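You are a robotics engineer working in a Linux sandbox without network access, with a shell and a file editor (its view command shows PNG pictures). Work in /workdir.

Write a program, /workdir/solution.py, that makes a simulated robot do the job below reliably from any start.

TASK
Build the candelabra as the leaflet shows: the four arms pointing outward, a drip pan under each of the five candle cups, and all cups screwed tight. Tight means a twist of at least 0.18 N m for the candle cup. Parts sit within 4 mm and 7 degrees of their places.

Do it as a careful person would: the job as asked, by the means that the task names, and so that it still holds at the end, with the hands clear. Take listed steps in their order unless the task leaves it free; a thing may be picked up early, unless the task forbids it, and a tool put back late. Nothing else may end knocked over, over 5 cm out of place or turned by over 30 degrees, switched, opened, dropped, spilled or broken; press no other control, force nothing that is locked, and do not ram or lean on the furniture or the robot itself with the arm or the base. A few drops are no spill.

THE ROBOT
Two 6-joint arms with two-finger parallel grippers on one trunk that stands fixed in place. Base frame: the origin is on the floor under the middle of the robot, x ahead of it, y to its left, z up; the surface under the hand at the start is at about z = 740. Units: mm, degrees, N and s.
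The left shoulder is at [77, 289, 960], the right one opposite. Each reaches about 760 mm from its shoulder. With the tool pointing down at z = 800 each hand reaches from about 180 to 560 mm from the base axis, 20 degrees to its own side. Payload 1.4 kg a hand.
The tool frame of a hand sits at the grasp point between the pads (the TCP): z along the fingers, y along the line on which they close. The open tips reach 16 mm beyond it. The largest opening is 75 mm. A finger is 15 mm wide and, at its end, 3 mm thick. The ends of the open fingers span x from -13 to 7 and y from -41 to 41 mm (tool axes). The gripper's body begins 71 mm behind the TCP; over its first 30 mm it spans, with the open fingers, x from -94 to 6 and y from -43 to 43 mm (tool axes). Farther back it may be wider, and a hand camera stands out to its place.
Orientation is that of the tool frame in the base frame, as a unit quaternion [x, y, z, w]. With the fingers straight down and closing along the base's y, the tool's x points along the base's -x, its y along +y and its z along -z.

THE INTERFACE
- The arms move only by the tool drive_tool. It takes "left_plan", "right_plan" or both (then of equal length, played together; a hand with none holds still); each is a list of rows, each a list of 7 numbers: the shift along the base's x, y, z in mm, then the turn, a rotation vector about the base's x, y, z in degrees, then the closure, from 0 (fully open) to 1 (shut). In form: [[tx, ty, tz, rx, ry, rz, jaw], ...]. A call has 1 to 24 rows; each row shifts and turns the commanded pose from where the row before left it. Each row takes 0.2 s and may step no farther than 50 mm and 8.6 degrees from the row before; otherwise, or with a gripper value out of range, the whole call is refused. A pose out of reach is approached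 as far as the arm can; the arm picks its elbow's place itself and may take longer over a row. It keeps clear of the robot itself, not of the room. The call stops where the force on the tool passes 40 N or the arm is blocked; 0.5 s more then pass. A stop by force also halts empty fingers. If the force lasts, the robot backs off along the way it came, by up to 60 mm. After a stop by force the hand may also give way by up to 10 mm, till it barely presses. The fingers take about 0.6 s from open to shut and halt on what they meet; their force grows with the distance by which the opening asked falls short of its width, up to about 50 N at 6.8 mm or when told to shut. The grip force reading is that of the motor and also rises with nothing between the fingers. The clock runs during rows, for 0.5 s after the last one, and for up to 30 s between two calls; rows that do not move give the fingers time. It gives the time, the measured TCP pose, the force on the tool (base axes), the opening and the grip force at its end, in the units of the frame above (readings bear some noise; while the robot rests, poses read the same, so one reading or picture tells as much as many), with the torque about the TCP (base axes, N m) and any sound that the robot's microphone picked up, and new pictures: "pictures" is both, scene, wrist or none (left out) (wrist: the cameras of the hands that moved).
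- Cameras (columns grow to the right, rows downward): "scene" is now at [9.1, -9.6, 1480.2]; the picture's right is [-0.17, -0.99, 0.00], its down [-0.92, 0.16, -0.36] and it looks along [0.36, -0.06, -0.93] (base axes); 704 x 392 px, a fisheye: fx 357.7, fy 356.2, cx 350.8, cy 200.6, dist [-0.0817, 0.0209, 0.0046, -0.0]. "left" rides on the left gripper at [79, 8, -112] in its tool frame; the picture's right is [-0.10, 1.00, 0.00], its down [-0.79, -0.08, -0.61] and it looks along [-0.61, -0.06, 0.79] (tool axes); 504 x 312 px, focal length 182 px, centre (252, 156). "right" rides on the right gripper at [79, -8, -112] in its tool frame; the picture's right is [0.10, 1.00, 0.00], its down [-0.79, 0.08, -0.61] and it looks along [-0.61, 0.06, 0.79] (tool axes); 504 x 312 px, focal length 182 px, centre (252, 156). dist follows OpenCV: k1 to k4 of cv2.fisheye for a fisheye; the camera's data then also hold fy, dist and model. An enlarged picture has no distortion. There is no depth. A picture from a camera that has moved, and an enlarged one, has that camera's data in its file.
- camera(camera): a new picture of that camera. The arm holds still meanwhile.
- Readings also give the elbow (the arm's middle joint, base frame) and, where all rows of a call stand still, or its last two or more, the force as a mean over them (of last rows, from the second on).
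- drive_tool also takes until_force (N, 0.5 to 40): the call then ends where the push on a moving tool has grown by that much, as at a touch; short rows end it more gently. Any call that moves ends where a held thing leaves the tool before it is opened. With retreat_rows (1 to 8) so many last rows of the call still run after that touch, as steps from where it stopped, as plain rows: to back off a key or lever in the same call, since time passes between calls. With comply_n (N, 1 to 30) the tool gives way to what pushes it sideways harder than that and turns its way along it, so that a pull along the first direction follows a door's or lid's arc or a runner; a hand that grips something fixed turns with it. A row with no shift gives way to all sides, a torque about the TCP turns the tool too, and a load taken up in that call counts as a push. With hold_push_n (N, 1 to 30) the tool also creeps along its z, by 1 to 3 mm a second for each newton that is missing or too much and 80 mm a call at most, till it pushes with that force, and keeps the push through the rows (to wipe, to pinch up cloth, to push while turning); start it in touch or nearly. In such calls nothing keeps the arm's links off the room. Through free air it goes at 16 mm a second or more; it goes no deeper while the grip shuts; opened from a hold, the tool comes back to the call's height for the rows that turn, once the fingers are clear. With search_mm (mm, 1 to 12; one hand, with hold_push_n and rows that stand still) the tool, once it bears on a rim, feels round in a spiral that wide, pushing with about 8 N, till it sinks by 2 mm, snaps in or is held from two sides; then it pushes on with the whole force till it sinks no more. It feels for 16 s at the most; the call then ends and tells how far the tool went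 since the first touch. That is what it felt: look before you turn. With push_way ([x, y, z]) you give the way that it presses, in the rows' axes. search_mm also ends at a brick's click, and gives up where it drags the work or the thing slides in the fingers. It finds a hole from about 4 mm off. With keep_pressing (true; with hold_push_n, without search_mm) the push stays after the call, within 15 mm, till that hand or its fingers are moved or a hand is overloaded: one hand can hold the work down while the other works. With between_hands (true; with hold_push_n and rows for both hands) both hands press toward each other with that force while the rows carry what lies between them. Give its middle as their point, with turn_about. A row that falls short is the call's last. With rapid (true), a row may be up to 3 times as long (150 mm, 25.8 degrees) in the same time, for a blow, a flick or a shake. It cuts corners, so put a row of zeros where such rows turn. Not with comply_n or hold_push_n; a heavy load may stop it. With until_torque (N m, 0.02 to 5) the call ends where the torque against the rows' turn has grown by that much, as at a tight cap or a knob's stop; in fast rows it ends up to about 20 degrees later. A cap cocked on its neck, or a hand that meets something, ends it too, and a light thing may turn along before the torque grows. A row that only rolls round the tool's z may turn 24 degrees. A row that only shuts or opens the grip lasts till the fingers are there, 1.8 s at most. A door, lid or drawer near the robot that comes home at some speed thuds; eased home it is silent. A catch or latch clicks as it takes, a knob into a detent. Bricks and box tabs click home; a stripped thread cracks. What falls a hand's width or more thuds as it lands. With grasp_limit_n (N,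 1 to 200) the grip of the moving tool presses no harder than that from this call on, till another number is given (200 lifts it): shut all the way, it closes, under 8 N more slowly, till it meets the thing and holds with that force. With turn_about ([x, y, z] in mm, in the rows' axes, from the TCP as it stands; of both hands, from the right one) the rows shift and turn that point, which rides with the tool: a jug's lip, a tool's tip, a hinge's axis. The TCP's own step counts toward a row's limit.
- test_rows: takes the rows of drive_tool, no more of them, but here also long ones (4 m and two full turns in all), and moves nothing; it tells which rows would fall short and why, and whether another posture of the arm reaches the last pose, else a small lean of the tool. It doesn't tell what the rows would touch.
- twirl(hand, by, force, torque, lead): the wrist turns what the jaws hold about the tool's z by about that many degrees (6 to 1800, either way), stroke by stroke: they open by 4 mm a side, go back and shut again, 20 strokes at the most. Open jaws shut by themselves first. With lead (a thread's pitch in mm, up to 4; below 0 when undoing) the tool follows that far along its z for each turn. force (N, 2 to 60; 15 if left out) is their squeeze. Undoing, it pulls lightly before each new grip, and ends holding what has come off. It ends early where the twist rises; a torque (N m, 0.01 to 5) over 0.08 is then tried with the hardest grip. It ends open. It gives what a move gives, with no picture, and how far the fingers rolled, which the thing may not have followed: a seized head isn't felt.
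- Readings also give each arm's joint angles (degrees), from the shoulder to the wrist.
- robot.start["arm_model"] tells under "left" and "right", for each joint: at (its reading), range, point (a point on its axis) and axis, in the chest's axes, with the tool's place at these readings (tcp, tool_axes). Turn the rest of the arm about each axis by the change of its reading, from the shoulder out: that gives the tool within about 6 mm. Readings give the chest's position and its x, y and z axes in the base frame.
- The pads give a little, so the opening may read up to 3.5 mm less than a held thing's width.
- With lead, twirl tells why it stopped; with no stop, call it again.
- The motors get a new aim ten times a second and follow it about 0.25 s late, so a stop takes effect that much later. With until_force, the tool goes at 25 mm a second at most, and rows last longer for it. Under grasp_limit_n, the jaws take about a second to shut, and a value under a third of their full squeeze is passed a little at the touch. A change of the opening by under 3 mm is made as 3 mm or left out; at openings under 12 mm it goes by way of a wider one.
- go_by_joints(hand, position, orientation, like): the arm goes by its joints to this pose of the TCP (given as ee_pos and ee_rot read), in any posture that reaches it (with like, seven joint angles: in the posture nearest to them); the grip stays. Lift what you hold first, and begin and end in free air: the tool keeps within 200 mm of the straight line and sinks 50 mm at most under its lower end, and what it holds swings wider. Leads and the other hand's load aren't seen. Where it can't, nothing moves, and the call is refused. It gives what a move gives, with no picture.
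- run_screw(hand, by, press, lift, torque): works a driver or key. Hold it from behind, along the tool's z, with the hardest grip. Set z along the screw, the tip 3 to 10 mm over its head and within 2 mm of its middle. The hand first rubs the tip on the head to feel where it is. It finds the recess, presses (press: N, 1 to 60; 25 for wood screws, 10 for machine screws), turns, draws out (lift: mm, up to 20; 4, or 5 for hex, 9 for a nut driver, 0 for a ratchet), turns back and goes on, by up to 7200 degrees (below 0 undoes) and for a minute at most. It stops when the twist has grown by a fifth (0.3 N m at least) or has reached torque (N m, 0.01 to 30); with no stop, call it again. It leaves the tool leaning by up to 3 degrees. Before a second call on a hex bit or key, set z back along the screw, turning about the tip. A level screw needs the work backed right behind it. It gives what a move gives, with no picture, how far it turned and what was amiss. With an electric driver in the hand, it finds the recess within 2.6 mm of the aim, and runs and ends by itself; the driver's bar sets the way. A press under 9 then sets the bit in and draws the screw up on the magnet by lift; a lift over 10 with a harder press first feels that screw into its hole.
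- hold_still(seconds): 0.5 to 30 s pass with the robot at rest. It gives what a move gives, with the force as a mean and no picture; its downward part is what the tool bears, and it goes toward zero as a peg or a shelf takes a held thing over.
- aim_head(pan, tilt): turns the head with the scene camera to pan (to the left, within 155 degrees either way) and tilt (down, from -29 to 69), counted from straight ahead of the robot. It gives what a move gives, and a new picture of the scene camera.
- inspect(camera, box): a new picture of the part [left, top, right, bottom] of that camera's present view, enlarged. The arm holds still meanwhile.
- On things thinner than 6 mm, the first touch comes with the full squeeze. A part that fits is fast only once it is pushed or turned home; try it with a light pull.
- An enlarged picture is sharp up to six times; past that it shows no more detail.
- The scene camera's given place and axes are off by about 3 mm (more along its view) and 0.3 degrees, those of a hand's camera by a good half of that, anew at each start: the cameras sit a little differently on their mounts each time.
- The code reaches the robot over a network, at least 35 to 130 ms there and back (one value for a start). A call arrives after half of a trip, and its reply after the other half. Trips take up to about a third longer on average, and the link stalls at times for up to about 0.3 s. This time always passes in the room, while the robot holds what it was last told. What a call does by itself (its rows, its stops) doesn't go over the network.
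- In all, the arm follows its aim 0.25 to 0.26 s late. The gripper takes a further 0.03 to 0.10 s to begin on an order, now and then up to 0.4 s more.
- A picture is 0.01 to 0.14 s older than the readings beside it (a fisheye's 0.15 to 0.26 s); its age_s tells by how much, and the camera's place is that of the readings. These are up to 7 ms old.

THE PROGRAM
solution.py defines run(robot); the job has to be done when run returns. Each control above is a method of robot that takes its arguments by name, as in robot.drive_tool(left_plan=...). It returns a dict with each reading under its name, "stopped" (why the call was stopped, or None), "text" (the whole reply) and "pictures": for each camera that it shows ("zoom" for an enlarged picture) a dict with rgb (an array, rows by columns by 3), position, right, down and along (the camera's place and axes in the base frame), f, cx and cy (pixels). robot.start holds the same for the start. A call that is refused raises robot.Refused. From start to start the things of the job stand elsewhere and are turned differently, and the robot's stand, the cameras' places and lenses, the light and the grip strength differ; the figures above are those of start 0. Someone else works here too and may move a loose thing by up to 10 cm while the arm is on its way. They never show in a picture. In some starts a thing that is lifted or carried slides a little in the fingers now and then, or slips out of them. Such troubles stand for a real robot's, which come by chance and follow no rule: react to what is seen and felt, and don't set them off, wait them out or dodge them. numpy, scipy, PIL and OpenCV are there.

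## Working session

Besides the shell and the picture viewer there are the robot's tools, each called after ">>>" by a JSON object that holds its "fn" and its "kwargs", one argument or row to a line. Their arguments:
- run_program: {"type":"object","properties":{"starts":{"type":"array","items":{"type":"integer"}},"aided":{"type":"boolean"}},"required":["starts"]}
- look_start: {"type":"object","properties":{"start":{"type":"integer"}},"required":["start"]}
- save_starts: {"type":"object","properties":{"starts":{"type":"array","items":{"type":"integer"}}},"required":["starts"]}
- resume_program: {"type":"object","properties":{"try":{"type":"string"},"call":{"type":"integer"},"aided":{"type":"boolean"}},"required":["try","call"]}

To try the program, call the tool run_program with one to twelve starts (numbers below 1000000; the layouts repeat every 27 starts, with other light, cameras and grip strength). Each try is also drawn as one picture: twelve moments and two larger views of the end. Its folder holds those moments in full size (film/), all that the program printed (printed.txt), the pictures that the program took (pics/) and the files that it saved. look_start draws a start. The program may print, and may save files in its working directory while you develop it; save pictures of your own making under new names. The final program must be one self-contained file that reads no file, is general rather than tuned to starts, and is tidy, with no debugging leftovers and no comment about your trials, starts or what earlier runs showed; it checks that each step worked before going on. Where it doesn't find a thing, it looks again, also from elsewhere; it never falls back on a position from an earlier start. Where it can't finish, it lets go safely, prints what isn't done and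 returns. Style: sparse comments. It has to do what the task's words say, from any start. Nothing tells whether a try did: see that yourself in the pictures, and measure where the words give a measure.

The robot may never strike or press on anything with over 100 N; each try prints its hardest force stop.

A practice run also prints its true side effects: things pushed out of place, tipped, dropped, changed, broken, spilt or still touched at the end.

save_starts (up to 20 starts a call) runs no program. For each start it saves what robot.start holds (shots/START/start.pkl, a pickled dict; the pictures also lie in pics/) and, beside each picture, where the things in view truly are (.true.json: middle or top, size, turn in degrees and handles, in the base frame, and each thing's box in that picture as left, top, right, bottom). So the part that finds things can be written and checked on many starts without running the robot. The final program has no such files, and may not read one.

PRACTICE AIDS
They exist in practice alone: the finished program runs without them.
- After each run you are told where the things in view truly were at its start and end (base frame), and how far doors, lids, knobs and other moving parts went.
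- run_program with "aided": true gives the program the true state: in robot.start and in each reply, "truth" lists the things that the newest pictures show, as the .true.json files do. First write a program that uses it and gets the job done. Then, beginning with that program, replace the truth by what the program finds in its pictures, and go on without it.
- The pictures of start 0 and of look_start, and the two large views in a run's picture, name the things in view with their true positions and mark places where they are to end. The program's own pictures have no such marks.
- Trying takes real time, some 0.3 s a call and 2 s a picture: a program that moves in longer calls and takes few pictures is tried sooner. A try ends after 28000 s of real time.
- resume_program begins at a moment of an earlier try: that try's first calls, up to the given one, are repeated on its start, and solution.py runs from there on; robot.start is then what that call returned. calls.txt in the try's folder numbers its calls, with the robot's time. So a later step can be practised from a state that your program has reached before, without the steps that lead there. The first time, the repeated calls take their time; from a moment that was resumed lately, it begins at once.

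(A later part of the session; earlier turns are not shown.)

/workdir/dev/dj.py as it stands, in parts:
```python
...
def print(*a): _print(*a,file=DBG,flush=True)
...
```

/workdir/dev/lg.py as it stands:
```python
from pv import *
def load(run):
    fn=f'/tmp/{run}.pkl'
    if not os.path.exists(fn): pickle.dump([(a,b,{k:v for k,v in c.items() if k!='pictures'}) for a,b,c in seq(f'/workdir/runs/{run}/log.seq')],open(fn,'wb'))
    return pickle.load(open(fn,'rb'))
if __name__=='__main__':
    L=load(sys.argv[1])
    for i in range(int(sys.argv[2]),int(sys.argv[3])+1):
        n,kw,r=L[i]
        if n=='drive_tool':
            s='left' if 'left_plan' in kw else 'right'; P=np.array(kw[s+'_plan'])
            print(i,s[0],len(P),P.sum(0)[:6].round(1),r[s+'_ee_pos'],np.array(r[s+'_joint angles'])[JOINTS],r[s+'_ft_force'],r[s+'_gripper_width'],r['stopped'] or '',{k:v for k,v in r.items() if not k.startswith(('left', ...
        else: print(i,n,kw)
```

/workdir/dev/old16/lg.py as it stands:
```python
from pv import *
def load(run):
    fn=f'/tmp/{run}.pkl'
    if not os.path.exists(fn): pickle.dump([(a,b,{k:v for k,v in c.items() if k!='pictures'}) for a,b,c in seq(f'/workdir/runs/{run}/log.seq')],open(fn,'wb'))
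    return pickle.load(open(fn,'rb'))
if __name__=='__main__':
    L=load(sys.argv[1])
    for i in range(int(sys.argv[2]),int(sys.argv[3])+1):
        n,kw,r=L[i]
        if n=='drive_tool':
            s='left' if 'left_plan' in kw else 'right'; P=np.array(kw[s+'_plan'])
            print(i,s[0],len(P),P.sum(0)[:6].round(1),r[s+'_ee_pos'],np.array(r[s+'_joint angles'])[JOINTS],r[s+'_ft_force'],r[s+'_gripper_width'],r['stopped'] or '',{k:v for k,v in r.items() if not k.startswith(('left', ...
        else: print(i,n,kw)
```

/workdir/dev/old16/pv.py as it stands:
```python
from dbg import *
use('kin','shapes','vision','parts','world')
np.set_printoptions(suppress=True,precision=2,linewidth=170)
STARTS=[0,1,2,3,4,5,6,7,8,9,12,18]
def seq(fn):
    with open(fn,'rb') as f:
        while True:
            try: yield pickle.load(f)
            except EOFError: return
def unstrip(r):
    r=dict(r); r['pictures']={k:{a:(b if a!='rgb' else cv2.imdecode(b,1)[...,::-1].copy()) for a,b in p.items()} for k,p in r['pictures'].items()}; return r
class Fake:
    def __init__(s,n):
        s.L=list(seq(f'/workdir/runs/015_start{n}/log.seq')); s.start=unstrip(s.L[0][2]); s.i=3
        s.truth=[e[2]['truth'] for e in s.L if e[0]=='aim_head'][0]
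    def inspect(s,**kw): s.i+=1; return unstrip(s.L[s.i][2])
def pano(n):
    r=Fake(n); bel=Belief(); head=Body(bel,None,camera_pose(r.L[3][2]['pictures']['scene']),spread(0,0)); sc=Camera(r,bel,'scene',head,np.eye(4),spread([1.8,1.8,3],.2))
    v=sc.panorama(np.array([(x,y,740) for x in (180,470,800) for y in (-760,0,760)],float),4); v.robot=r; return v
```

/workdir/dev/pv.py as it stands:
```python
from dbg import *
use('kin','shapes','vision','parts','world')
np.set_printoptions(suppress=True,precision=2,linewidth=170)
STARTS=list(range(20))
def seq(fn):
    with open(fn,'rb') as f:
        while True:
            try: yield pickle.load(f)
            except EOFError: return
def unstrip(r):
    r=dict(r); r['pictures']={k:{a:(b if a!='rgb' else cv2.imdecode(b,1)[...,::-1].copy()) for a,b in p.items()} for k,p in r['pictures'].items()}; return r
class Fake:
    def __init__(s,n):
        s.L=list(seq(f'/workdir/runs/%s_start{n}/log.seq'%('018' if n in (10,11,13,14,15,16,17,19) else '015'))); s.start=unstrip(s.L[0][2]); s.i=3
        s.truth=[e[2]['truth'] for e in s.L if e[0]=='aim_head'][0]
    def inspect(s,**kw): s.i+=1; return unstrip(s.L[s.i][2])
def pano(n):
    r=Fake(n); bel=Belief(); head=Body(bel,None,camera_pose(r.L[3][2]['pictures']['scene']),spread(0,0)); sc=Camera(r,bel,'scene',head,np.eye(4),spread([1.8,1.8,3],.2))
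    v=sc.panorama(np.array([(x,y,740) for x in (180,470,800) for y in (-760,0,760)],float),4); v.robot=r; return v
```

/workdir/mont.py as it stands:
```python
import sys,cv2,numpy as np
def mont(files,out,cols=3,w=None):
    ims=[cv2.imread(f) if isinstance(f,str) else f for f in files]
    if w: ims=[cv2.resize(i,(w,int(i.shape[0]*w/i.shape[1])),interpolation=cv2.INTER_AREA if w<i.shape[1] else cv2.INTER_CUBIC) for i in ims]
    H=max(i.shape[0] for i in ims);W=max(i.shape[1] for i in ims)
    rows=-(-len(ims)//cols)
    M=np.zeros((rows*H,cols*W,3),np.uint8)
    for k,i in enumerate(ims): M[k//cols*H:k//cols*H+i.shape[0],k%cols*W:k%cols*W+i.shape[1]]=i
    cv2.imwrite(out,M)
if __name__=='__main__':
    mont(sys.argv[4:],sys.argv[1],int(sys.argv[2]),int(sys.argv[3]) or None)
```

```bash
cd /workdir/runs/019_start7; grep -n "INSERT" dbg.txt | head -3; awk '/TAKE stem/{c++} c>=2' dbg.txt | sed -n 1,175p | cut -c1-175
```

```text
126:95 t130 INSERT stem [441. -21. 774.]
85 t112 TAKE stem [455. 341. 762.] left lean 45 head 10 cost 6.0 open 46
     travel left [423. 335. 825.]
     p 87 r 26 [ 391.9 -277.7  986.5] st [-1.4  2.5  0.4] F [-1.   0.4 -0.3] T -0.04 w 74.6 el 115
     p 88 l 13 [422.8 334.8 825.4] st [0.2 0.3 0.1] F [-0.7  0.5  1.2] T -0.03 w 46.1 el 145
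     m 89 left stem q0.84 n56 [0.25 0.04 0.58] [ 0.48  0.03 -0.76] 
     m 89 left arm q0.77 n52 [-2.09  3.32 -0.68] [0.3  0.38 0.3 ] 
     p 90 l 5 [441.8 336.3 780.1] st [0.3 1.  0.9] F [-0.8 -0.4  0.8] T -0.04 w 46.1 el 142
     m 91 left stem q0.80 n80 [-1.41  0.27  0.31] [ 0.17 -0.24  0.95] 
     p 92 l 4 [449.  337.8 762.3] st [0.6 1.3 1.5] F [-1.2  1.   1.1] T -0.02 w 46.1 el 141
     p 93 l 2 [449.5 338.  762.3] st [0.1 1.1 1.4] F [-0.1  0.4  0.3] T -0.02 w 28.5 el 141
93 t128   width 28.5 30.4 [-0.1  0.4  0.3]
     p 94 l 7 [420.4 333.6 821.1] st [3.1 1.  4.9] F [ 1.7  1.  -2.7] T -0.02 w 28.5 el 145
     m 95 left stem q0.75 n67 [-0.65 -0.41  0.36] [-0.39  0.27 -0.87] 
95 t130 INSERT stem [441. -21. 774.]
     travel left [436. -17. 972.]
     p 96 l 21 [436.9 -13.1 971.3] st [ 2.4 -1.5  5.8] F [-2.1  1.2 -2.6] T -0.01 w 28.5 el 94 off [  0.68   3.58 175.29]
     p 97 l 1 [436.2 -15.4 972.2] st [ 2.3 -2.6  5.6] F [-1.6  1.1 -0.9] T -0.02 w 28.5 el 94 off [ -0.03   1.09 176.21]
     m 98 left stem q0.74 n67 [-0.14  0.11  0.06] [-0.02  0.16 -0.81] 
     m 99 right foot q0.86 n98 [-1.18  0.22 -0.05] [0.31 0.08 0.41] 
     m 100 left foot q0.93 n49 [-0.16  0.05  0.09] [-0.44  0.13  0.23] 
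     m 101 left foot q0.92 n39 [-1.13  1.07  0.76] [-0.14 -0.01  0.64] 
     p 102 l 3 [437.  -16.  951.5] st [ 1.6 -2.8  3. ] F [-0.1  0.3 -1.1] T 0.01 w 28.5 el 98 off [  0.75   0.3  155.62]
     p 103 l 1 [435.3 -16.2 948.5] st [ 2.6 -2.8  3.4] F [ 0.4 -0.3 -1.2] T -0.03 w 28.5 el 98 off [ -1.02   0.09 152.63]
     m 104 left stem q0.75 n67 [-0.11  0.13  0.02] [ 0.08 -0.09 -1.48] 
     m 105 left foot q0.96 n22 [-0.87  0.52  0.42] [-0.09  0.04  0.47] 
     m 105 left stem q0.81 n43 [ 0.23 -0.26 -0.01] [ 0.    0.   -0.14] 
     m 106 right foot q0.93 n23 [-0.18 -0.57  0.59] [-0.03  0.08 -0.01] 
     m 106 right stem q0.84 n7 [-1.    1.38 -0.58] [-0.02 -0.16  0.04] 
106 t139   measure [  2.02 152.55   0.25] [ -1.71   0.98 152.55] sd [0.35 0.48 0.53] F [ 0.4 -0.3 -1.2] w 28.5
     p 107 l 1 [436.3 -16.4 944.9] st [ 3.  -3.1  3.8] F [ 0.3 -0.1 -1.4] T 0.0 w 28.5 el 99 off [ -0.32   0.1  149.09]
     p 108 l 1 [437.1 -16.5 943.1] st [ 2.6 -3.1  4.1] F [-1.   0.7 -1.3] T 0.0 w 28.5 el 99 off [  0.34   0.03 147.28]
     p 109 l 1 [437.4 -17.2 939.8] st [ 2.3 -2.4  4.9] F [-0.5  0.7 -0.7] T 0.01 w 28.5 el 99 off [  0.59  -0.64 143.99]
     p 110 l 1 [437.4 -17.2 939.3] st [ 2.3 -2.4  2.9] F [-0.7  1.4  4.7] T -0.01 w 28.5 el 99 off [  0.65  -0.61 143.49]
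     p 111 l 1 [438.8 -16.5 938.5] st [ 0.9 -3.1  1.2] F [-2.1  2.5  5.9] T -0.02 w 28.5 el 100 off [  2.15   0.03 142.68]
     p 112 l 1 [439.  -16.7 939. ] st [ 2.4 -2.9  2.6] F [-3.2  2.4 -1. ] T 0.0 w 28.5 el 99 off [  2.31  -0.2  143.19]
     m 113 left foot q0.96 n21 [0.59 1.39 0.07] [-0.16  0.13  0.74] 
     m 113 left stem q0.74 n36 [ 0.49 -0.52 -0.05] [2.31 1.92 1.25] 
     m 114 right foot q0.92 n20 [ 0.14  0.   -0.03] [-0.01  0.01  0.33] 
     m 114 right stem q0.72 n10 [0.11 0.04 0.07] [ 1.16  1.13 -0.09] 
114 t144   measure [  0.89 143.42   2.41] [  0.69  -0.62 143.42] sd [0.32 0.45 0.54] F [-3.2  2.4 -1. ] w 28.5
     p 115 l 1 [438.2 -17.5 939.3] st [ 2.4 -3.   3.2] F [-1.7  1.6  0.1] T 0.02 w 28.5 el 99 off [  0.88  -0.41 143.63]
     p 116 l 2 [437.1 -16.1 945.4] st [ 1.9 -3.4  6.3] F [-0.5  0.7 -2.4] T 0.03 w 28.5 el 101 off [  0.32   0.5  149.85]
     p 117 l 1 [436.9 -16.8 948.7] st [ 1.7 -3.   6.1] F [ 0.1 -1.3 -1. ] T 0.01 w 28.5 el 102 off [  0.29  -0.35 153.24]
     m 118 left stem q0.72 n53 [ 0.31 -0.35 -0.11] [0.88 0.73 2.8 ] 
     m 119 left foot q0.95 n22 [-0.22  0.48  0.21] [0.01 0.02 0.55] 
     m 119 left stem q0.77 n33 [ 0.45 -0.49 -0.12] [0.4  0.51 0.69] 
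     m 120 right foot q0.93 n21 [ 0.13  0.2  -0.27] [ 0.03 -0.    0.09] 
     m 120 right stem q0.76 n5 [-0.17  0.22 -0.55] [ 0.02 -0.03  0.  ] 
120 t148   measure [  0.29 152.89   0.86] [ -0.02  -0.32 152.89] sd [0.37 0.48 0.52] F [ 0.1 -1.3 -1. ] w 28.5
     p 121 l 1 [435.8 -15.8 945.3] st [ 2.5 -3.4  5.7] F [-1.3  1.8 -2.9] T 0.02 w 28.5 el 104 off [ -0.88   0.17 149.9 ]
     p 122 l 1 [436.6 -16.8 943.8] st [ 2.5 -2.8  4.9] F [ 0.5 -0.6 -1.1] T 0.01 w 28.5 el 103 off [ -0.04  -0.76 148.39]
     p 123 l 1 [437.4 -16.5 942.9] st [ 1.7 -2.5  4.9] F [ 0.4  0.5 -1.2] T 0.01 w 28.5 el 103 off [  0.83  -0.25 147.44]
     p 124 l 1 [436.7 -15.7 942.2] st [ 1.7 -3.   5.6] F [ 1.2 -2.  -1.9] T 0.01 w 28.5 el 104 off [  0.05   0.51 146.76]
     p 125 l 1 [436.3 -16.2 942. ] st [ 2.  -3.   6.6] F [ 0.3 -1.5 -0.9] T 0.03 w 28.5 el 104 off [ -0.22   0.03 146.57]
     p 126 l 1 [437.  -15.6 940.9] st [ 1.3 -3.6  5.2] F [ 0.7 -0.1  0. ] T 0.04 w 28.5 el 104 off [  0.51   0.56 145.46]
     p 127 l 1 [436.7 -16.8 939.1] st [ 1.6 -2.4  4.5] F [-0.5  0.4  0.9] T 0.03 w 28.5 el 104 off [  0.26  -0.67 143.68]
     p 128 l 1 [436.6 -17.2 938.5] st [ 1.7 -2.   2.6] F [-2.3  1.9  4.8] T -0.03 w 28.5 el 105 off [  0.21  -1.13 143.1 ]
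     p 129 l 1 [436.3 -17.5 939.9] st [ 2.2 -2.7  4.2] F [-1.2  1.4 -2.4] T -0.02 w 28.5 el 104 off [ -0.09  -1.43 144.49]
     m 130 left foot q0.94 n22 [-1.67 -0.64  0.04] [0.01 0.01 0.26] 
     m 130 left stem q0.79 n35 [ 0.46 -0.43 -0.07] [ 0.43  0.31 -2.37] 
     m 131 right foot q0.93 n21 [ 0.17 -0.05 -0.  ] [-0.02 -0.05  0.21] 
     m 131 right stem q0.82 n9 [0.06 0.07 0.35] [-0.   -0.1  -0.03] 
131 t156   measure [  1.21 144.77   0.54] [  1.17  -0.46 144.77] sd [0.35 0.5  0.52] F [-1.2  1.4 -2.4] w 28.5
     p 132 l 1 [437.9 -16.6 941.4] st [ 1.2 -2.9  4.8] F [-0.5  0.2 -1.7] T 0.03 w 28.5 el 104 off [  1.66  -0.57 146.07]
     p 133 l 1 [436.1 -16.6 947.5] st [ 1.5 -2.4  5.7] F [ 0.2  0.5 -2.6] T -0.05 w 28.5 el 103 off [ -0.21  -0.39 152.1 ]
     m 134 left stem q0.72 n52 [ 0.08 -0.09 -0.06] [0.34 0.27 0.71] 
     m 135 left foot q0.95 n22 [-0.37  0.36  0.25] [ 0.09 -0.03  0.54] 
     m 135 left stem q0.78 n34 [ 0.22 -0.25 -0.05] [ 0.04  0.25 -1.84] 
     m 136 right foot q0.93 n21 [ 0.19  0.23 -0.43] [ 0.08 -0.02 -0.39] 
     m 136 right stem q0.79 n6 [-0.06  0.07 -0.44] [-0.01 -0.14 -0.  ] 
136 t158   measure [  0.37 151.79   0.54] [ -0.19  -0.33 151.79] sd [0.33 0.45 0.48] F [ 0.2  0.5 -2.6] w 28.5
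     p 137 l 1 [437.4 -15.8 946.5] st [ 1.7 -2.6  4.1] F [ 2.  -0.3 -1.7] T 0.01 w 28.5 el 103 off [  1.02   0.24 151.03]
     p 138 l 1 [436.9 -15.4 942. ] st [ 2.4 -3.1  5.1] F [-0.4 -1.4 -0.6] T 0.01 w 28.2 el 104 off [  0.43   0.47 146.58]
     p 139 l 1 [438.3 -16.  943.7] st [ 1.7 -3.1  4.3] F [ 1.7 -2.  -0.8] T -0.04 w 28.5 el 104 off [  1.92  -0.12 148.26]
     p 140 l 1 [436.6 -15.7 941.4] st [ 2.7 -3.4  5.9] F [ 1.9  0.  -1.6] T 0.01 w 28.5 el 104 off [  0.13   0.27 145.97]
     p 141 l 1 [437.4 -15.8 942.2] st [ 3.  -3.6  6.6] F [ 2.4 -0.6 -1.1] T -0.03 w 28.5 el 104 off [  1.07   0.18 146.75]
     p 142 l 1 [438.1 -16.5 941.7] st [ 2.3 -2.9  4.6] F [-0.2  0.6 -1.2] T -0.02 w 28.2 el 104 off [  1.84  -0.53 146.25]
     p 143 l 1 [437.9 -16.5 939.6] st [ 2.5 -2.9  4.2] F [-1.5  1.1  3.8] T -0.02 w 28.2 el 105 off [  1.65  -0.58 144.18]
     p 144 l 1 [437.9 -16.7 939.7] st [ 3.  -3.4  5.5] F [-2.   0.4 -1.8] T 0.03 w 28.2 el 104 off [  1.58  -0.7  144.24]
     m 145 left foot q0.95 n22 [-0.53  0.3   0.03] [-0.01  0.05  0.32] 
     m 145 left stem q0.78 n35 [ 0.14 -0.15 -0.01] [ 0.07  0.23 -3.14] 
     m 146 right foot q0.93 n22 [ 0.23 -0.09  0.01] [-0.01 -0.02  0.16] 
     m 146 right stem q0.85 n9 [-0.19  0.27  0.47] [-0.22 -0.26 -0.04] 
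146 t165   measure [  1.57 144.66   0.32] [  1.53  -0.57 144.66] sd [0.35 0.5  0.49] F [-2.   0.4 -1.8] w 28.2
     p 147 l 1 [438.1 -16.1 940.4] st [ 1.4 -2.9  5.3] F [ 1.1 -0.5  1.5] T -0.03 w 28.2 el 105 off [  1.79  -0.16 145.09]
     p 148 l 2 [436.  -17.3 948. ] st [ 1.9 -1.7  5.6] F [ 2.3 -1.4 -1.9] T -0.05 w 28.2 el 103 off [ -0.43  -1.25 152.62]
     m 149 left stem q0.72 n52 [ 0.11 -0.06 -0.04] [0.29 0.03 1.18] 
     m 150 left foot q0.95 n22 [-0.44  0.22  0.35] [ 0.1  -0.02  0.52] 
     m 150 left stem q0.78 n33 [ 0.21 -0.25 -0.05] [-0.05  0.03  4.17] 
     m 151 right foot q0.93 n21 [ 0.16  0.04 -0.19] [ 0.06  0.03 -0.34] 
     m 151 right stem q0.81 n6 [-0.05  0.03 -0.56] [-0.   -0.14 -0.06] 
151 t168   measure [  1.07 152.15   0.2 ] [ -0.21  -1.08 152.15] sd [0.33 0.45 0.46] F [ 2.3 -1.4 -1.9] w 28.2
     p 152 l 1 [434.2 -14.6 944.6] st [ 3. -3.  6.] F [ 1.7 -0.9 -1.4] T -0.01 w 28.2 el 104 off [ -2.2    1.46 149.1 ]
     p 153 l 1 [434.5 -15.2 943.6] st [ 3.6 -3.8  5.4] F [-0.9 -0.1 -0.1] T 0.0 w 28.2 el 104 off [ -1.86   0.84 148.12]
     p 154 l 1 [436.2 -16.1 943.6] st [ 2.7 -3.7  4.8] F [ 0.2  0.4 -1.6] T 0.02 w 28.2 el 104 off [ -0.22  -0.21 148.14]
     p 155 l 1 [434.9 -16.4 941.8] st [ 3.1 -3.2  6. ] F [ 1.7 -2.  -0.9] T 0.04 w 28.2 el 104 off [ -1.59  -0.61 146.36]
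     p 156 l 1 [436.3 -16.8 944.3] st [ 2.1 -2.3  4.6] F [ 0.1  1.3 -1. ] T -0.01 w 28.2 el 104 off [ -0.16  -0.92 148.8 ]
     p 157 l 1 [436.  -16.3 941.7] st [ 2.4 -2.8  4.7] F [-0.9  0.7 -1.9] T 0.03 w 28.2 el 104 off [ -0.52  -0.36 146.21]
     p 158 l 1 [437.  -16.8 939.7] st [ 1.4 -2.3  4.2] F [ 0.3  1.  -0.2] T -0.02 w 28.2 el 104 off [  0.59  -0.88 144.22]
     p 159 l 1 [437.3 -16.7 939. ] st [ 1.1 -2.4  2.4] F [-2.   2.1  3.8] T 0.03 w 28.2 el 104 off [  0.93  -0.8  143.52]
     p 160 l 1 [437.4 -16.6 939.4] st [ 1.9 -2.4  3.3] F [-2.   2.2  0.4] T -0.02 w 28.2 el 104 off [  1.02  -0.7  143.93]
     m 161 left foot q0.93 n22 [0.55 1.56 0.03] [0.03 0.05 0.51] 
     m 161 left stem q0.79 n35 [ 0.17 -0.19 -0.01] [ 0.4   0.42 -3.11] 
     m 162 right foot q0.94 n21 [ 0.27 -0.11  0.01] [0.01 0.01 0.09] 
     m 162 right stem q0.78 n9 [0.14 0.09 0.73] [-0.05  0.01 -0.06] 
162 t176   measure [  1.73 144.62   0.11] [  0.1   -1.78 144.62] sd [0.37 0.48 0.46] F [-2.   2.2  0.4] w 28.2
     p 163 l 1 [436.2 -17.1 940.6] st [ 2.2 -2.1  5.1] F [ 0.6 -1.  -1.2] T -0.01 w 28.2 el 104 off [ -0.23  -1.23 145.2 ]
     p 164 l 1 [437.  -16.2 946.9] st [ 1.6 -1.8  6.6] F [ 1.2  0.2 -2.2] T 0.02 w 28.2 el 103 off [  0.53  -0.44 151.49]
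     m 165 left stem q0.71 n52 [ 0.03  0.01 -0.02] [ 0.23  0.12 -2.44] 
     m 166 left foot q0.95 n23 [0.45 1.09 0.35] [0.01 0.1  0.41] 
     m 166 left stem q0.78 n33 [ 0.12 -0.16 -0.09] [0.25 0.25 4.29] 
     m 167 right foot q0.92 n21 [ 0.24  0.05 -0.21] [ 0.03 -0.01  0.14] 
     m 167 right stem q0.82 n6 [-0.04 -0.03 -0.69] [ 0.15 -0.06 -0.07] 
167 t178   measure [  1.05 150.93   0.46] [ -0.13  -1.07 150.93] sd [0.33 0.44 0.44] F [ 1.2  0.2 -2.2] w 28.2
     p 168 l 1 [435.  -14.5 945. ] st [ 2.9 -1.8  6.5] F [ 0.7 -0.7 -0.5] T 0.0 w 28.2 el 105 off [ -1.39   1.11 149.56]
     p 169 l 1 [436.3 -13.6 944.4] st [ 3.  -2.7  5.1] F [-0.4 -0.5 -0.5] T -0.04 w 28.2 el 105 off [  0.01   2.01 148.99]
     p 170 l 1 [436.2 -15.  943.1] st [ 3.1 -2.2  4.9] F [-0.2  0.4 -1.1] T 0.02 w 28.2 el 105 off [ -0.06   0.63 147.67]
     p 171 l 1 [436.4 -14.6 942. ] st [ 3.1 -2.1  5.9] F [ 0.1  0.  -2.4] T 0.01 w 28.2 el 105 off [  0.09   1.1  146.47]
     p 172 l 1 [437.1 -14.5 942.3] st [ 2.3 -2.1  6.5] F [ 0.   1.2 -0.9] T 0.03 w 28.2 el 105 off [  0.82   1.13 146.88]
     p 173 l 1 [437.5 -14.1 941.4] st [ 1.9 -2.5  4.9] F [ 0.5 -0.1 -1.5] T -0.02 w 28.2 el 105 off [  1.18   1.59 145.96]
     p 174 l 1 [437.1 -15.1 939.8] st [ 2.3 -1.5  4. ] F [ 1.  -1.   0.1] T -0.05 w 28.2 el 105 off [  0.86   0.48 144.41]
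     p 175 l 1 [436.8 -16.  938.9] st [ 2.6 -0.6  2.4] F [-0.3  0.1  2.9] T -0.05 w 28.2 el 106 off [  0.64  -0.54 143.53]
     p 176 l 1 [436.3 -17.1 939.4] st [ 2.8 -1.   5.1] F [-1.3  1.2 -2. ] T -0.01 w 28.2 el 105 off [  0.09  -1.54 144.  ]
     m 177 left foot q0.95 n22 [-1.79 -0.9  -0.  ] [ 0.01  0.07 -0.33] 
     m 177 left stem q0.79 n35 [ 0.17 -0.13  0.01] [ 0.29  0.2  -3.33] 
     m 178 right foot q0.93 n21 [ 0.31 -0.12  0.01] [-0.02 -0.05  0.26] 
     m 178 right stem q0.76 n9 [-0.06  0.19  0.59] [-0.39 -0.19 -0.07] 
178 t187   measure [  1.28 144.52   0.54] [  1.32  -0.31 144.52] sd [0.34 0.5  0.44] F [-1.3  1.2 -2. ] w 28.2
     p 179 l 1 [437.3 -16.  940.9] st [ 1.8 -1.7  5.5] F [-0.5  0.9 -2.3] T -0.01 w 28.2 el 105 off [  1.22  -0.35 145.6 ]
     p 180 l 1 [436.7 -15.5 946.7] st [ 1.4 -2.   7.2] F [ 0.2  1.  -2. ] T 0.01 w 28.2 el 104 off [  0.43   0.27 151.36]
     m 181 left stem q0.72 n52 [-0.01  0.02 -0.  ] [ 0.12  0.09 -3.04] 
     m 182 left foot q0.95 n23 [-0.8   0.13 -0.05] [ 0.06  0.03 -0.66] 
     m 182 left stem q0.78 n33 [ 0.07 -0.1  -0.06] [ 0.03  0.06 -1.68] 
     m 183 right foot q0.93 n23 [ 0.29 -0.01 -0.19] [ 0.04 -0.02  0.19] 
     m 183 right stem q0.80 n5 [ 0.15 -0.08  0.11] [-0.15 -0.17  0.02] 
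183 t189   measure [  0.92 151.46   0.16] [  0.88   0.41 151.46] sd [0.32 0.44 0.42] F [ 0.2  1.  -2. ] w 28.2
     p 184 l 1 [436.5 -16.8 946.9] st [ 1.3 -2.1  5.1] F [ 0.4 -0.1 -1.5] T 0.0 w 28.2 el 104 off [  0.27  -1.05 151.53]
     p 185 l 1 [435.2 -16.6 942.7] st [ 2.4 -2.5  5.3] F [ 1.  -0.2 -1.1] T -0.01 w 28.2 el 104 off [ -1.22  -0.83 147.25]
     p 186 l 1 [435.3 -16.7 941.4] st [ 3.4 -2.7  6.9] F [-0.4  1.4 -1.7] T 0.05 w 28.2 el 105 off [ -0.98  -1.08 146.  ]
     p 187 l 1 [437.2 -16.9 943.2] st [ 2.5 -2.7  6.5] F [-1.   0.7 -1.4] T -0.02 w 28.2 el 104 off [  1.15  -1.16 147.84]
     p 188 l 1 [436.4 -17.3 943.7] st [ 2.5 -2.4  5.7] F [-1.1  0.8 -2.3] T -0.01 w 28.2 el 104 off [  0.2   -1.6  148.34]
     p 189 l 1 [436.8 -17.  941.3] st [ 2.1 -2.7  5.7] F [ 0.9 -1.1 -0.3] T -0.01 w 28.2 el 104 off [  0.56  -1.25 145.85]
     p 190 l 1 [436.7 -16.9 940.1] st [ 2.2 -2.8  4.4] F [0.  0.2 0.1] T 0.01 w 28.2 el 105 off [  0.49  -1.16 144.67]
     p 191 l 1 [436.7 -17.2 939.1] st [ 2.2 -2.4  2.9] F [-2.9  3.7  3.7] T 0.0 w 28.2 el 105 off [  0.5   -1.55 143.68]
     p 192 l 1 [436.6 -17.3 939.3] st [ 2.6 -2.3  4.5] F [-2.8  3.1  0.3] T 0.0 w 28.2 el 105 off [  0.4   -1.65 143.87]
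     m 193 left foot q0.93 n22 [-0.55  0.26  0.01] [ 0.02  0.03 -0.15] 
     m 193 left stem q0.78 n35 [ 0.08 -0.12 -0.05] [0.29 0.26 5.16] 
     m 194 right foot q0.93 n20 [ 0.36 -0.14  0.  ] [ 0.    0.01 -0.02] 
     m 194 right stem q0.73 n10 [-0.17  0.28  0.37] [-0.    0.12 -0.14] 
194 t197   measure [  1.3  144.17   0.14] [  0.28  -1.32 144.17] sd [0.33 0.46 0.43] F [-2.8  3.1  0.3] w 28.2
     p 195 l 1 [436.6 -16.9 940.5] st [ 1.5 -2.2  6.3] F [ 0.  -0.3 -0.5] T 0.02 w 28.2 el 105 off [  0.22  -1.14 145.08]
195 t198   inserted [  1.11 145.08   0.04] [ 0.  -0.3 -0.5]
195 t198 TROUBLE the stem would not go on ['fill_one', 'insert', 'insert']
195 t198 PUT stem
     travel left [463. 339. 816.]
   HEARD 196 thud
     p 196 l 14 [464.7 326.7 820.2] st [-0.5  9.8  1.7] F [ 4.9 -4.  -2.1] T -0.01 w 28.2 el 140
     p 197 l 2 [464.  334.9 817.1] st [-1.7 13.9  1. ] F [-0.3 -4.2  0.2] T -0.02 w 28.2 el 140
     p 198 l 1 [464.2 337.5 816.8] st [-3.1 15.3  0.6] F [-1.  -6.1 -0.1] T -0.03 w 28.2 el 140
     m 199 left stem q0.70 n50 [ 0.66  0.14 -0.27] [ 0.53  1.11 -5.08] 
     p 200 l 7 [484.5 349.6 792.1] st [-24.5   4.9 -24.8] F [-12.3  -3.2  20.3] T -0.04 w 28.2 el 141
   STOP 201 drive_tool stopped in row 2 (left hand): the force on the tool changed by as much as was asked; the commanded pose now lies on the row's line, as far along as th
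     p 201 l 6 [490.6 349.7 795.6] st [0. 0. 0.] F [ 1.1  0.5 -0.2] T 0.02 w 28.2 el 141
     p 202 l 1 [491.2 350.  794.6] st [-0.6 -0.3 -1.5] F [-1.8 -0.8  3.1] T 0.05 w 28.2 el 141
     p 203 l 1 [491.4 350.  793.9] st [-0.7 -0.3 -3.3] F [-7.6 -2.2 10.5] T -0.03 w 28.2 el 141
     p 204 l 1 [492.7 350.1 793.7] st [-2.  -0.3 -5.6] F [-8.1 -1.2 10.4] T -0.04 w 28.2 el 141
     p 205 l 1 [494.8 350.7 793.4] st [-4.  -0.9 -7.8] F [-8.5 -1.5 11.2] T -0.02 w 28.2 el 141
     p 206 l 1 [494.9 351.  794.7] st [-0.2 -0.4 -2.2] F [-2.8 -1.6  1.7] T 0.03 w 28.2 el 140
     p 207 l 2 [495.4 350.  795.2] st [-0.7  0.6 -2.7] F [-0.1 -0.4 -0.3] T -0.04 w 46.1 el 140
     p 208 l 4 [490.1 350.6 837. ] st [ 4.5 -0.   5.7] F [ 0.7  1.  -1.6] T 0.01 w 46.1 el 140
     m 209 left stem q0.18 n16 [-4.32 -0.39  0.22] [0.26 0.93 1.72] BAD
209 t215 TROUBLE in recover the stem did not stay where it was put ['recover', 'empty', 'put_down', 'put_down', 'stand']
     p 210 r 12 [ 241.  -366.6 1149.1] st [-2.6 -0.6  0.9] F [ 0.   0.3 -1.7] T 0.01 w 74.6 el 96
     p 211 l 22 [ 242.7  370.6 1150.5] st [ 1.7 -0.5  5.2] F [ 0.9 -0.6 -1.2] T 0.04 w 74.9 el 94
     m 220 scene bead q0.95 n25 [ 0.19 -0.06 -0.16] [ 0.   -0.03 -0.01] 
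```

```bash
cd /workdir/runs/019_start7; python3 /workdir/mont.py /tmp/m.png 3 504 v0105.jpg v0113.jpg v0130.jpg v0106.jpg v0114.jpg v0131.jpg; cd /workdir/dev; cat > tr.py <<'E'
from lg import *
L=load(sys.argv[1]); names=sys.argv[4].split(',')
for i in range(int(sys.argv[2]),int(sys.argv[3])+1):
    T=L[i][2].get('truth')
    if T:
        o=[(t['name'].split()[-1],*map(int,t['centre']),int(t['yaw']),t['tilt']) for t in T if t['name'].split()[-1] in names]
        if o: print(i,L[i][0][:3],o)
E
python3 tr.py 019_start7 98 147 stem,foot
```

```text
98 ins [('foot', 442, -20, 830, 73, 0), ('stem', 441, -19, 973, -94, 0)]
99 ins [('foot', 442, -20, 830, 73, 0), ('stem', 441, -19, 973, -94, 0)]
100 ins [('foot', 442, -20, 830, 73, 0), ('stem', 441, -19, 973, -94, 0)]
101 ins [('foot', 442, -20, 830, 73, 0), ('stem', 441, -19, 973, -94, 0)]
102 dri [('foot', 442, -20, 830, 73, 0), ('stem', 441, -20, 953, -95, 0)]
103 dri [('foot', 442, -20, 830, 73, 0), ('stem', 440, -19, 949, -95, 0)]
104 ins [('foot', 442, -20, 830, 73, 0), ('stem', 440, -19, 949, -95, 0)]
105 ins [('foot', 442, -20, 830, 73, 0), ('stem', 440, -19, 949, -95, 0)]
106 ins [('foot', 442, -20, 830, 73, 0), ('stem', 440, -19, 949, -95, 0)]
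107 dri [('foot', 442, -20, 830, 73, 0), ('stem', 441, -21, 946, -95, 0)]
108 dri [('foot', 442, -20, 830, 73, 0), ('stem', 441, -21, 944, -95, 0)]
109 dri [('foot', 442, -20, 830, 73, 0), ('stem', 442, -21, 941, -95, 0)]
110 dri [('foot', 442, -20, 830, 73, 0), ('stem', 442, -21, 941, -95, 0)]
111 dri [('foot', 442, -20, 830, 73, 0), ('stem', 443, -21, 940, -95, 3)]
112 dri [('foot', 442, -20, 830, 73, 0), ('stem', 443, -22, 940, -95, 4)]
113 ins [('foot', 442, -20, 830, 73, 0), ('stem', 443, -22, 940, -95, 4)]
114 ins [('foot', 442, -20, 830, 73, 0), ('stem', 443, -22, 940, -95, 4)]
115 dri [('foot', 442, -20, 830, 73, 0), ('stem', 444, -22, 940, -95, 4)]
116 dri [('foot', 442, -20, 830, 73, 0), ('stem', 442, -20, 946, -95, 2)]
117 dri [('foot', 442, -20, 830, 73, 0), ('stem', 442, -21, 950, -95, 1)]
118 ins [('foot', 442, -20, 830, 73, 0), ('stem', 442, -21, 950, -95, 1)]
119 ins [('foot', 442, -20, 830, 73, 0), ('stem', 442, -21, 950, -95, 1)]
120 ins [('foot', 442, -20, 830, 73, 0), ('stem', 442, -21, 950, -95, 1)]
121 dri [('foot', 442, -20, 830, 73, 0), ('stem', 441, -20, 947, -95, 0)]
122 dri [('foot', 442, -20, 830, 73, 0), ('stem', 442, -21, 946, -95, 0)]
123 dri [('foot', 442, -20, 830, 73, 0), ('stem', 443, -20, 945, -94, 1)]
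124 dri [('foot', 442, -20, 830, 73, 0), ('stem', 443, -19, 943, -94, 1)]
125 dri [('foot', 442, -20, 830, 73, 0), ('stem', 443, -19, 943, -95, 1)]
126 dri [('foot', 442, -20, 830, 73, 0), ('stem', 443, -19, 942, -95, 0)]
127 dri [('foot', 442, -20, 830, 73, 0), ('stem', 443, -20, 941, -95, 0)]
128 dri [('foot', 442, -20, 830, 73, 0), ('stem', 443, -20, 941, -95, 0)]
129 dri [('foot', 442, -20, 830, 73, 0), ('stem', 443, -20, 942, -95, 0)]
130 ins [('foot', 442, -20, 830, 73, 0), ('stem', 443, -20, 942, -95, 0)]
131 ins [('foot', 442, -20, 830, 73, 0), ('stem', 443, -20, 942, -95, 0)]
132 dri [('foot', 442, -20, 830, 73, 0), ('stem', 443, -21, 943, -95, 0)]
133 dri [('foot', 442, -20, 830, 73, 0), ('stem', 442, -20, 948, -95, 1)]
134 ins [('foot', 442, -20, 830, 73, 0), ('stem', 442, -20, 948, -95, 1)]
135 ins [('foot', 442, -20, 830, 73, 0), ('stem', 442, -20, 948, -95, 1)]
136 ins [('foot', 442, -20, 830, 73, 0), ('stem', 442, -20, 948, -95, 1)]
137 dri [('foot', 442, -20, 830, 73, 0), ('stem', 442, -21, 948, -95, 0)]
138 dri [('foot', 442, -20, 830, 73, 0), ('stem', 441, -21, 943, -95, 0)]
139 dri [('foot', 442, -20, 830, 73, 0), ('stem', 443, -21, 945, -95, 0)]
140 dri [('foot', 442, -20, 830, 73, 0), ('stem', 442, -20, 942, -95, 0)]
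141 dri [('foot', 442, -20, 830, 73, 0), ('stem', 443, -19, 943, -94, 0)]
142 dri [('foot', 442, -20, 830, 73, 0), ('stem', 444, -20, 943, -94, 0)]
143 dri [('foot', 442, -20, 830, 73, 0), ('stem', 443, -20, 941, -95, 0)]
144 dri [('foot', 442, -20, 830, 73, 0), ('stem', 443, -20, 941, -94, 0)]
145 ins [('foot', 442, -20, 830, 73, 0), ('stem', 443, -20, 941, -94, 0)]
146 ins [('foot', 442, -20, 830, 73, 0), ('stem', 443, -20, 941, -94, 0)]
147 dri [('foot', 442, -20, 830, 73, 0), ('stem', 443, -20, 941, -94, 0)]
```

View /tmp/m.png

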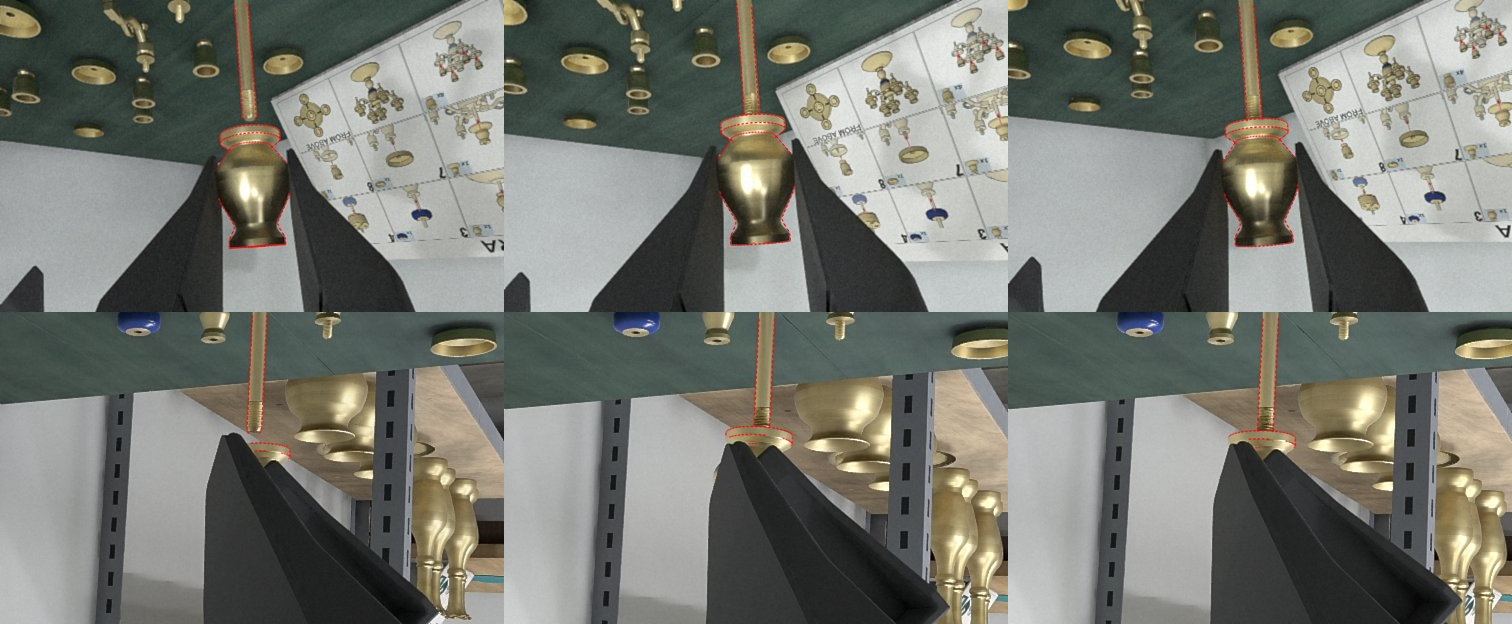

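```bash
cd /workdir/dev; cat > ins.py <<'E'
import sys,re,glob
for d in sorted(glob.glob('/workdir/runs/%s_start*'%sys.argv[1]),key=lambda s:int(s.split('start')[1])):
    o=[];cur=None
    for l in open(d+'/dbg.txt'):
        if ' TAKE ' in l: w=l.split(); side=l.split('] ')[1][0]; lean=w[w.index('lean')+1]
        if ' INSERT ' in l: w=l.split(); cur=[w[0],w[3],0]
        elif cur and ' measure ' in l: cur[2]+=1
        elif cur and ' inserted ' in l: o.append('%s%s'%(cur[1][:2],'' if cur[2]==2 else '[%s %s%s x%.1f]'%(cur[0],side,lean,cur[2]/2))); cur=None
    print(d.split('start')[1],' '.join(o))
E
python3 ins.py 019; for n in 0 2 3 8 9 10 11 15 19; do echo == $n; grep -hE " drive |SCREW" ../runs/019_start$n/dbg.txt | uniq | cut -c1-170 | head -14; done
```

```text
0 st[121 l40 x2.0] be hu ar[243 r30 x2.0] ar[296 l15 x2.0] ar[351 l20 x2.0] ar[403 l30 x2.0] ne pa cu pa pa[678 l15 x6.0] pa pa pa
1 st[109 l40 x0.0]
2 st be hu ar ar ar ar ne pa cu pa pa pa pa cu cu cu cu
3 st[134 l45 x4.0] be hu ar ar ar ar ne pa cu pa pa pa[693 l15 x2.0] pa cu cu
5 st be hu ar[254 l30 x6.0] ar ar ar
7 st[95 l45 x6.0]
8 st be hu ar ar ar[329 l30 x2.0] ar ne pa cu pa pa pa pa cu cu cu cu
9 st[69 r45 x2.0] be hu[159 l40 x0.0] hu ar ar ar ar[355 l15 x2.0] ne pa cu pa pa pa pa cu cu cu cu
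10 st be hu[178 l50 x3.0] ar[261 l15 x0.0] ar ar ar[361 l20 x2.0] ar[443 l10 x2.0] ne pa cu pa pa pa pa cu cu[1040 l10 x0.0] cu[1093 l10 x6.0] cu[1218 l10 x0.0] cu[1253 l10 x0.0]
11 st be[125 l35 x0.0] be hu ar ar[257 r30 x6.0] ar ar ar ne pa cu[603 r15 x0.0] cu pa pa pa pa cu cu cu cu
15 st be hu ar ar[283 l30 x4.0] ar ar[410 l45 x3.0] ne pa cu pa pa pa pa cu cu cu cu
19 st be hu ar ar ar[345 l15 x2.0] ar ne pa cu pa pa pa pa[730 r45 x2.0] cu cu cu cu
== 0
553 t565 SCREW right lean 20 span 160
614 t668   drive True h 4.2 [0.   0.   0.16 0.22 0.44 0.47] [0.01 0.  ]
== 2
569 t666 SCREW left lean 10 span 170
610 t744   drive True h 4.6 [0.   0.   0.2  0.25 0.28 0.34] [0.02 0.01]
805 t959 SCREW right lean 10 span 170
844 t1036   drive True h 3.7 [0.   0.   0.4  0.36] [0.05 0.  ]
884 t1081 SCREW right lean 11 span 170
923 t1157   drive True h 4.2 [0.   0.   0.34 0.31] [0.02 0.01]
971 t1223 SCREW left lean 9 span 170
1010 t1300   drive True h 4.4 [0.   0.   0.37 0.4 ] [-0.01  0.01]
1055 t1357 SCREW left lean 10 span 170
1095 t1437   drive True h 3.4 [0.   0.   0.12 0.29 0.42] [0.04 0.  ]
== 3
553 t604 SCREW right lean 10 span 170
602 t690   drive True h 4.2 [0.   0.   0.11 0.17 0.21 0.3  0.24 0.2  0.23 0.22 0.21 0.25 0.26 0.32] [0.05 0.03]
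804 t917 SCREW right lean 11 span 170
849 t1000   drive True h 3.7 [0.   0.   0.12 0.29 0.26 0.21 0.13 0.17 0.25 0.31] [ 0.05 -0.01]
890 t1047 SCREW right lean 11 span 170
930 t1125   drive True h 3.3 [0.   0.   0.1  0.28 0.36] [0.   0.05]
== 8
525 t576 SCREW left lean 10 span 170
567 t663   drive True h 4.7 [0.   0.   0.24 0.32 0.33] [0.02 0.01]
762 t861 SCREW right lean 9 span 170
805 t941   drive True h 4.3 [0.   0.   0.22 0.38 0.22 0.2  0.27 0.39] [0.02 0.  ]
842 t988 SCREW right lean 11 span 170
887 t1072   drive True h 3.9 [0.   0.   0.05 0.17 0.37 0.26 0.19 0.2  0.34] [0.04 0.03]
932 t1122 SCREW right lean 14 span 150
971 t1199   drive True h 3.5 [0.   0.   0.18 0.29 0.39] [0.02 0.02]
1019 t1263 SCREW left lean 10 span 170
1063 t1353   drive True h 4.4 [0.   0.   0.2  0.17 0.19 0.31 0.33] [0.07 0.02]
== 9
513 t548 SCREW left lean 10 span 170
561 t640   drive True h 4.5 [0.   0.   0.14 0.21 0.14 0.3  0.22 0.18 0.15 0.23 0.31] [-0.01  0.  ]
750 t848 SCREW right lean 11 span 170
789 t924   drive True h 3.9 [0.   0.   0.41 0.41] [0.01 0.01]
828 t969 SCREW left lean 10 span 170
869 t1046   drive True h 3.8 [0.   0.   0.14 0.37 0.49] [0.01 0.04]
910 t1096 SCREW right lean 12 span 170
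949 t1173   drive True h 3.9 [0.  0.  0.4 0.3] [0.02 0.  ]
== 10
600 t680 SCREW right lean 10 span 170
652 t778   drive True h 4.2 [0.   0.   0.17 0.24 0.39 0.22 0.24 0.15 0.1  0.14 0.21 0.15 0.11 0.14 0.25 0.28] [0.02 0.02]
858 t1018 SCREW right lean 8 span 170
909 t1108   drive True h 3.8 [0.   0.   0.18 0.26 0.23 0.21 0.21 0.21 0.26 0.2  0.13 0.09 0.21 0.26 0.1  0.2 ] [-0.01  0.01]
925 t1122 SCREW left lean 10 span 170
967 t1177   drive True h -0.0 [0.   0.   0.18 0.27 0.21 0.11 0.15 0.27 0.28 0.18 0.08 0.21 0.3 ] [0.03 0.02]
984 t1193 SCREW left lean 9 span 170
1026 t1264   drive True h 3.1 [0.   0.   0.33 0.22 0.18 0.19 0.26 0.29] [-0.01  0.  ]
== 11
651 t722 SCREW right lean 10 span 170
698 t807   drive True h 4.5 [0.   0.   0.12 0.24 0.15 0.2  0.16 0.28 0.25 0.17 0.23 0.32] [ 0.01 -0.02]
885 t1008 SCREW right lean 9 span 170
927 t1088   drive True h 4.2 [0.   0.   0.25 0.22 0.21 0.36 0.34] [0.02 0.04]
967 t1129 SCREW right lean 20 span 150
1006 t1206   drive True h 3.9 [0.   0.   0.27 0.34 0.37] [ 0.02 -0.03]
1103 t1319 SCREW right lean 9 span 170
1145 t1401   drive True h 4.2 [0.   0.   0.21 0.42 0.34] [0.05 0.01]
== 15
581 t628 SCREW right lean 20 span 150
631 t717   drive True h 4.4 [0.   0.   0.09 0.15 0.1  0.11 0.22 0.19 0.2  0.17 0.19 0.24 0.08 0.15 0.26 0.24] [0.01 0.03]
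828 t932 SCREW right lean 6 span 170
869 t1013   drive True h 5.0 [0.   0.   0.29 0.27 0.23 0.3 ] [-0.01  0.05]
908 t1064 SCREW right lean 11 span 170
952 t1147   drive True h 3.3 [0.   0.   0.25 0.27 0.25 0.2  0.25 0.29 0.33] [0.   0.02]
1000 t1202 SCREW left lean 8 span 170
1043 t1294   drive True h 4.9 [0.   0.   0.28 0.15 0.15 0.29] [0.01 0.01]
1081 t1338 SCREW left lean 10 span 150
1126 t1447   drive True h 4.1 [0.   0.   0.31 0.3 ] [0.01 0.05]
== 19
553 t611 SCREW right lean 10 span 150
598 t696   drive True h 4.5 [0.   0.   0.11 0.16 0.18 0.24 0.23 0.12 0.27 0.28 0.3 ] [0.06 0.01]
802 t899 SCREW right lean 11 span 170
841 t974   drive True h 4.0 [0.   0.   0.39 0.38] [ 0.06 -0.01]
881 t1020 SCREW right lean 12 span 170
922 t1099   drive True h 3.6 [0.   0.   0.17 0.23 0.29 0.36] [-0.01  0.01]
966 t1144 SCREW right lean 14 span 170
1006 t1220   drive True h 3.9 [0.   0.   0.21 0.38 0.31] [0.01 0.02]
1050 t1262 SCREW left lean 10 span 170
1092 t1349   drive True h 4.3 [0.   0.   0.41 0.41] [ 0.02 -0.01]
```

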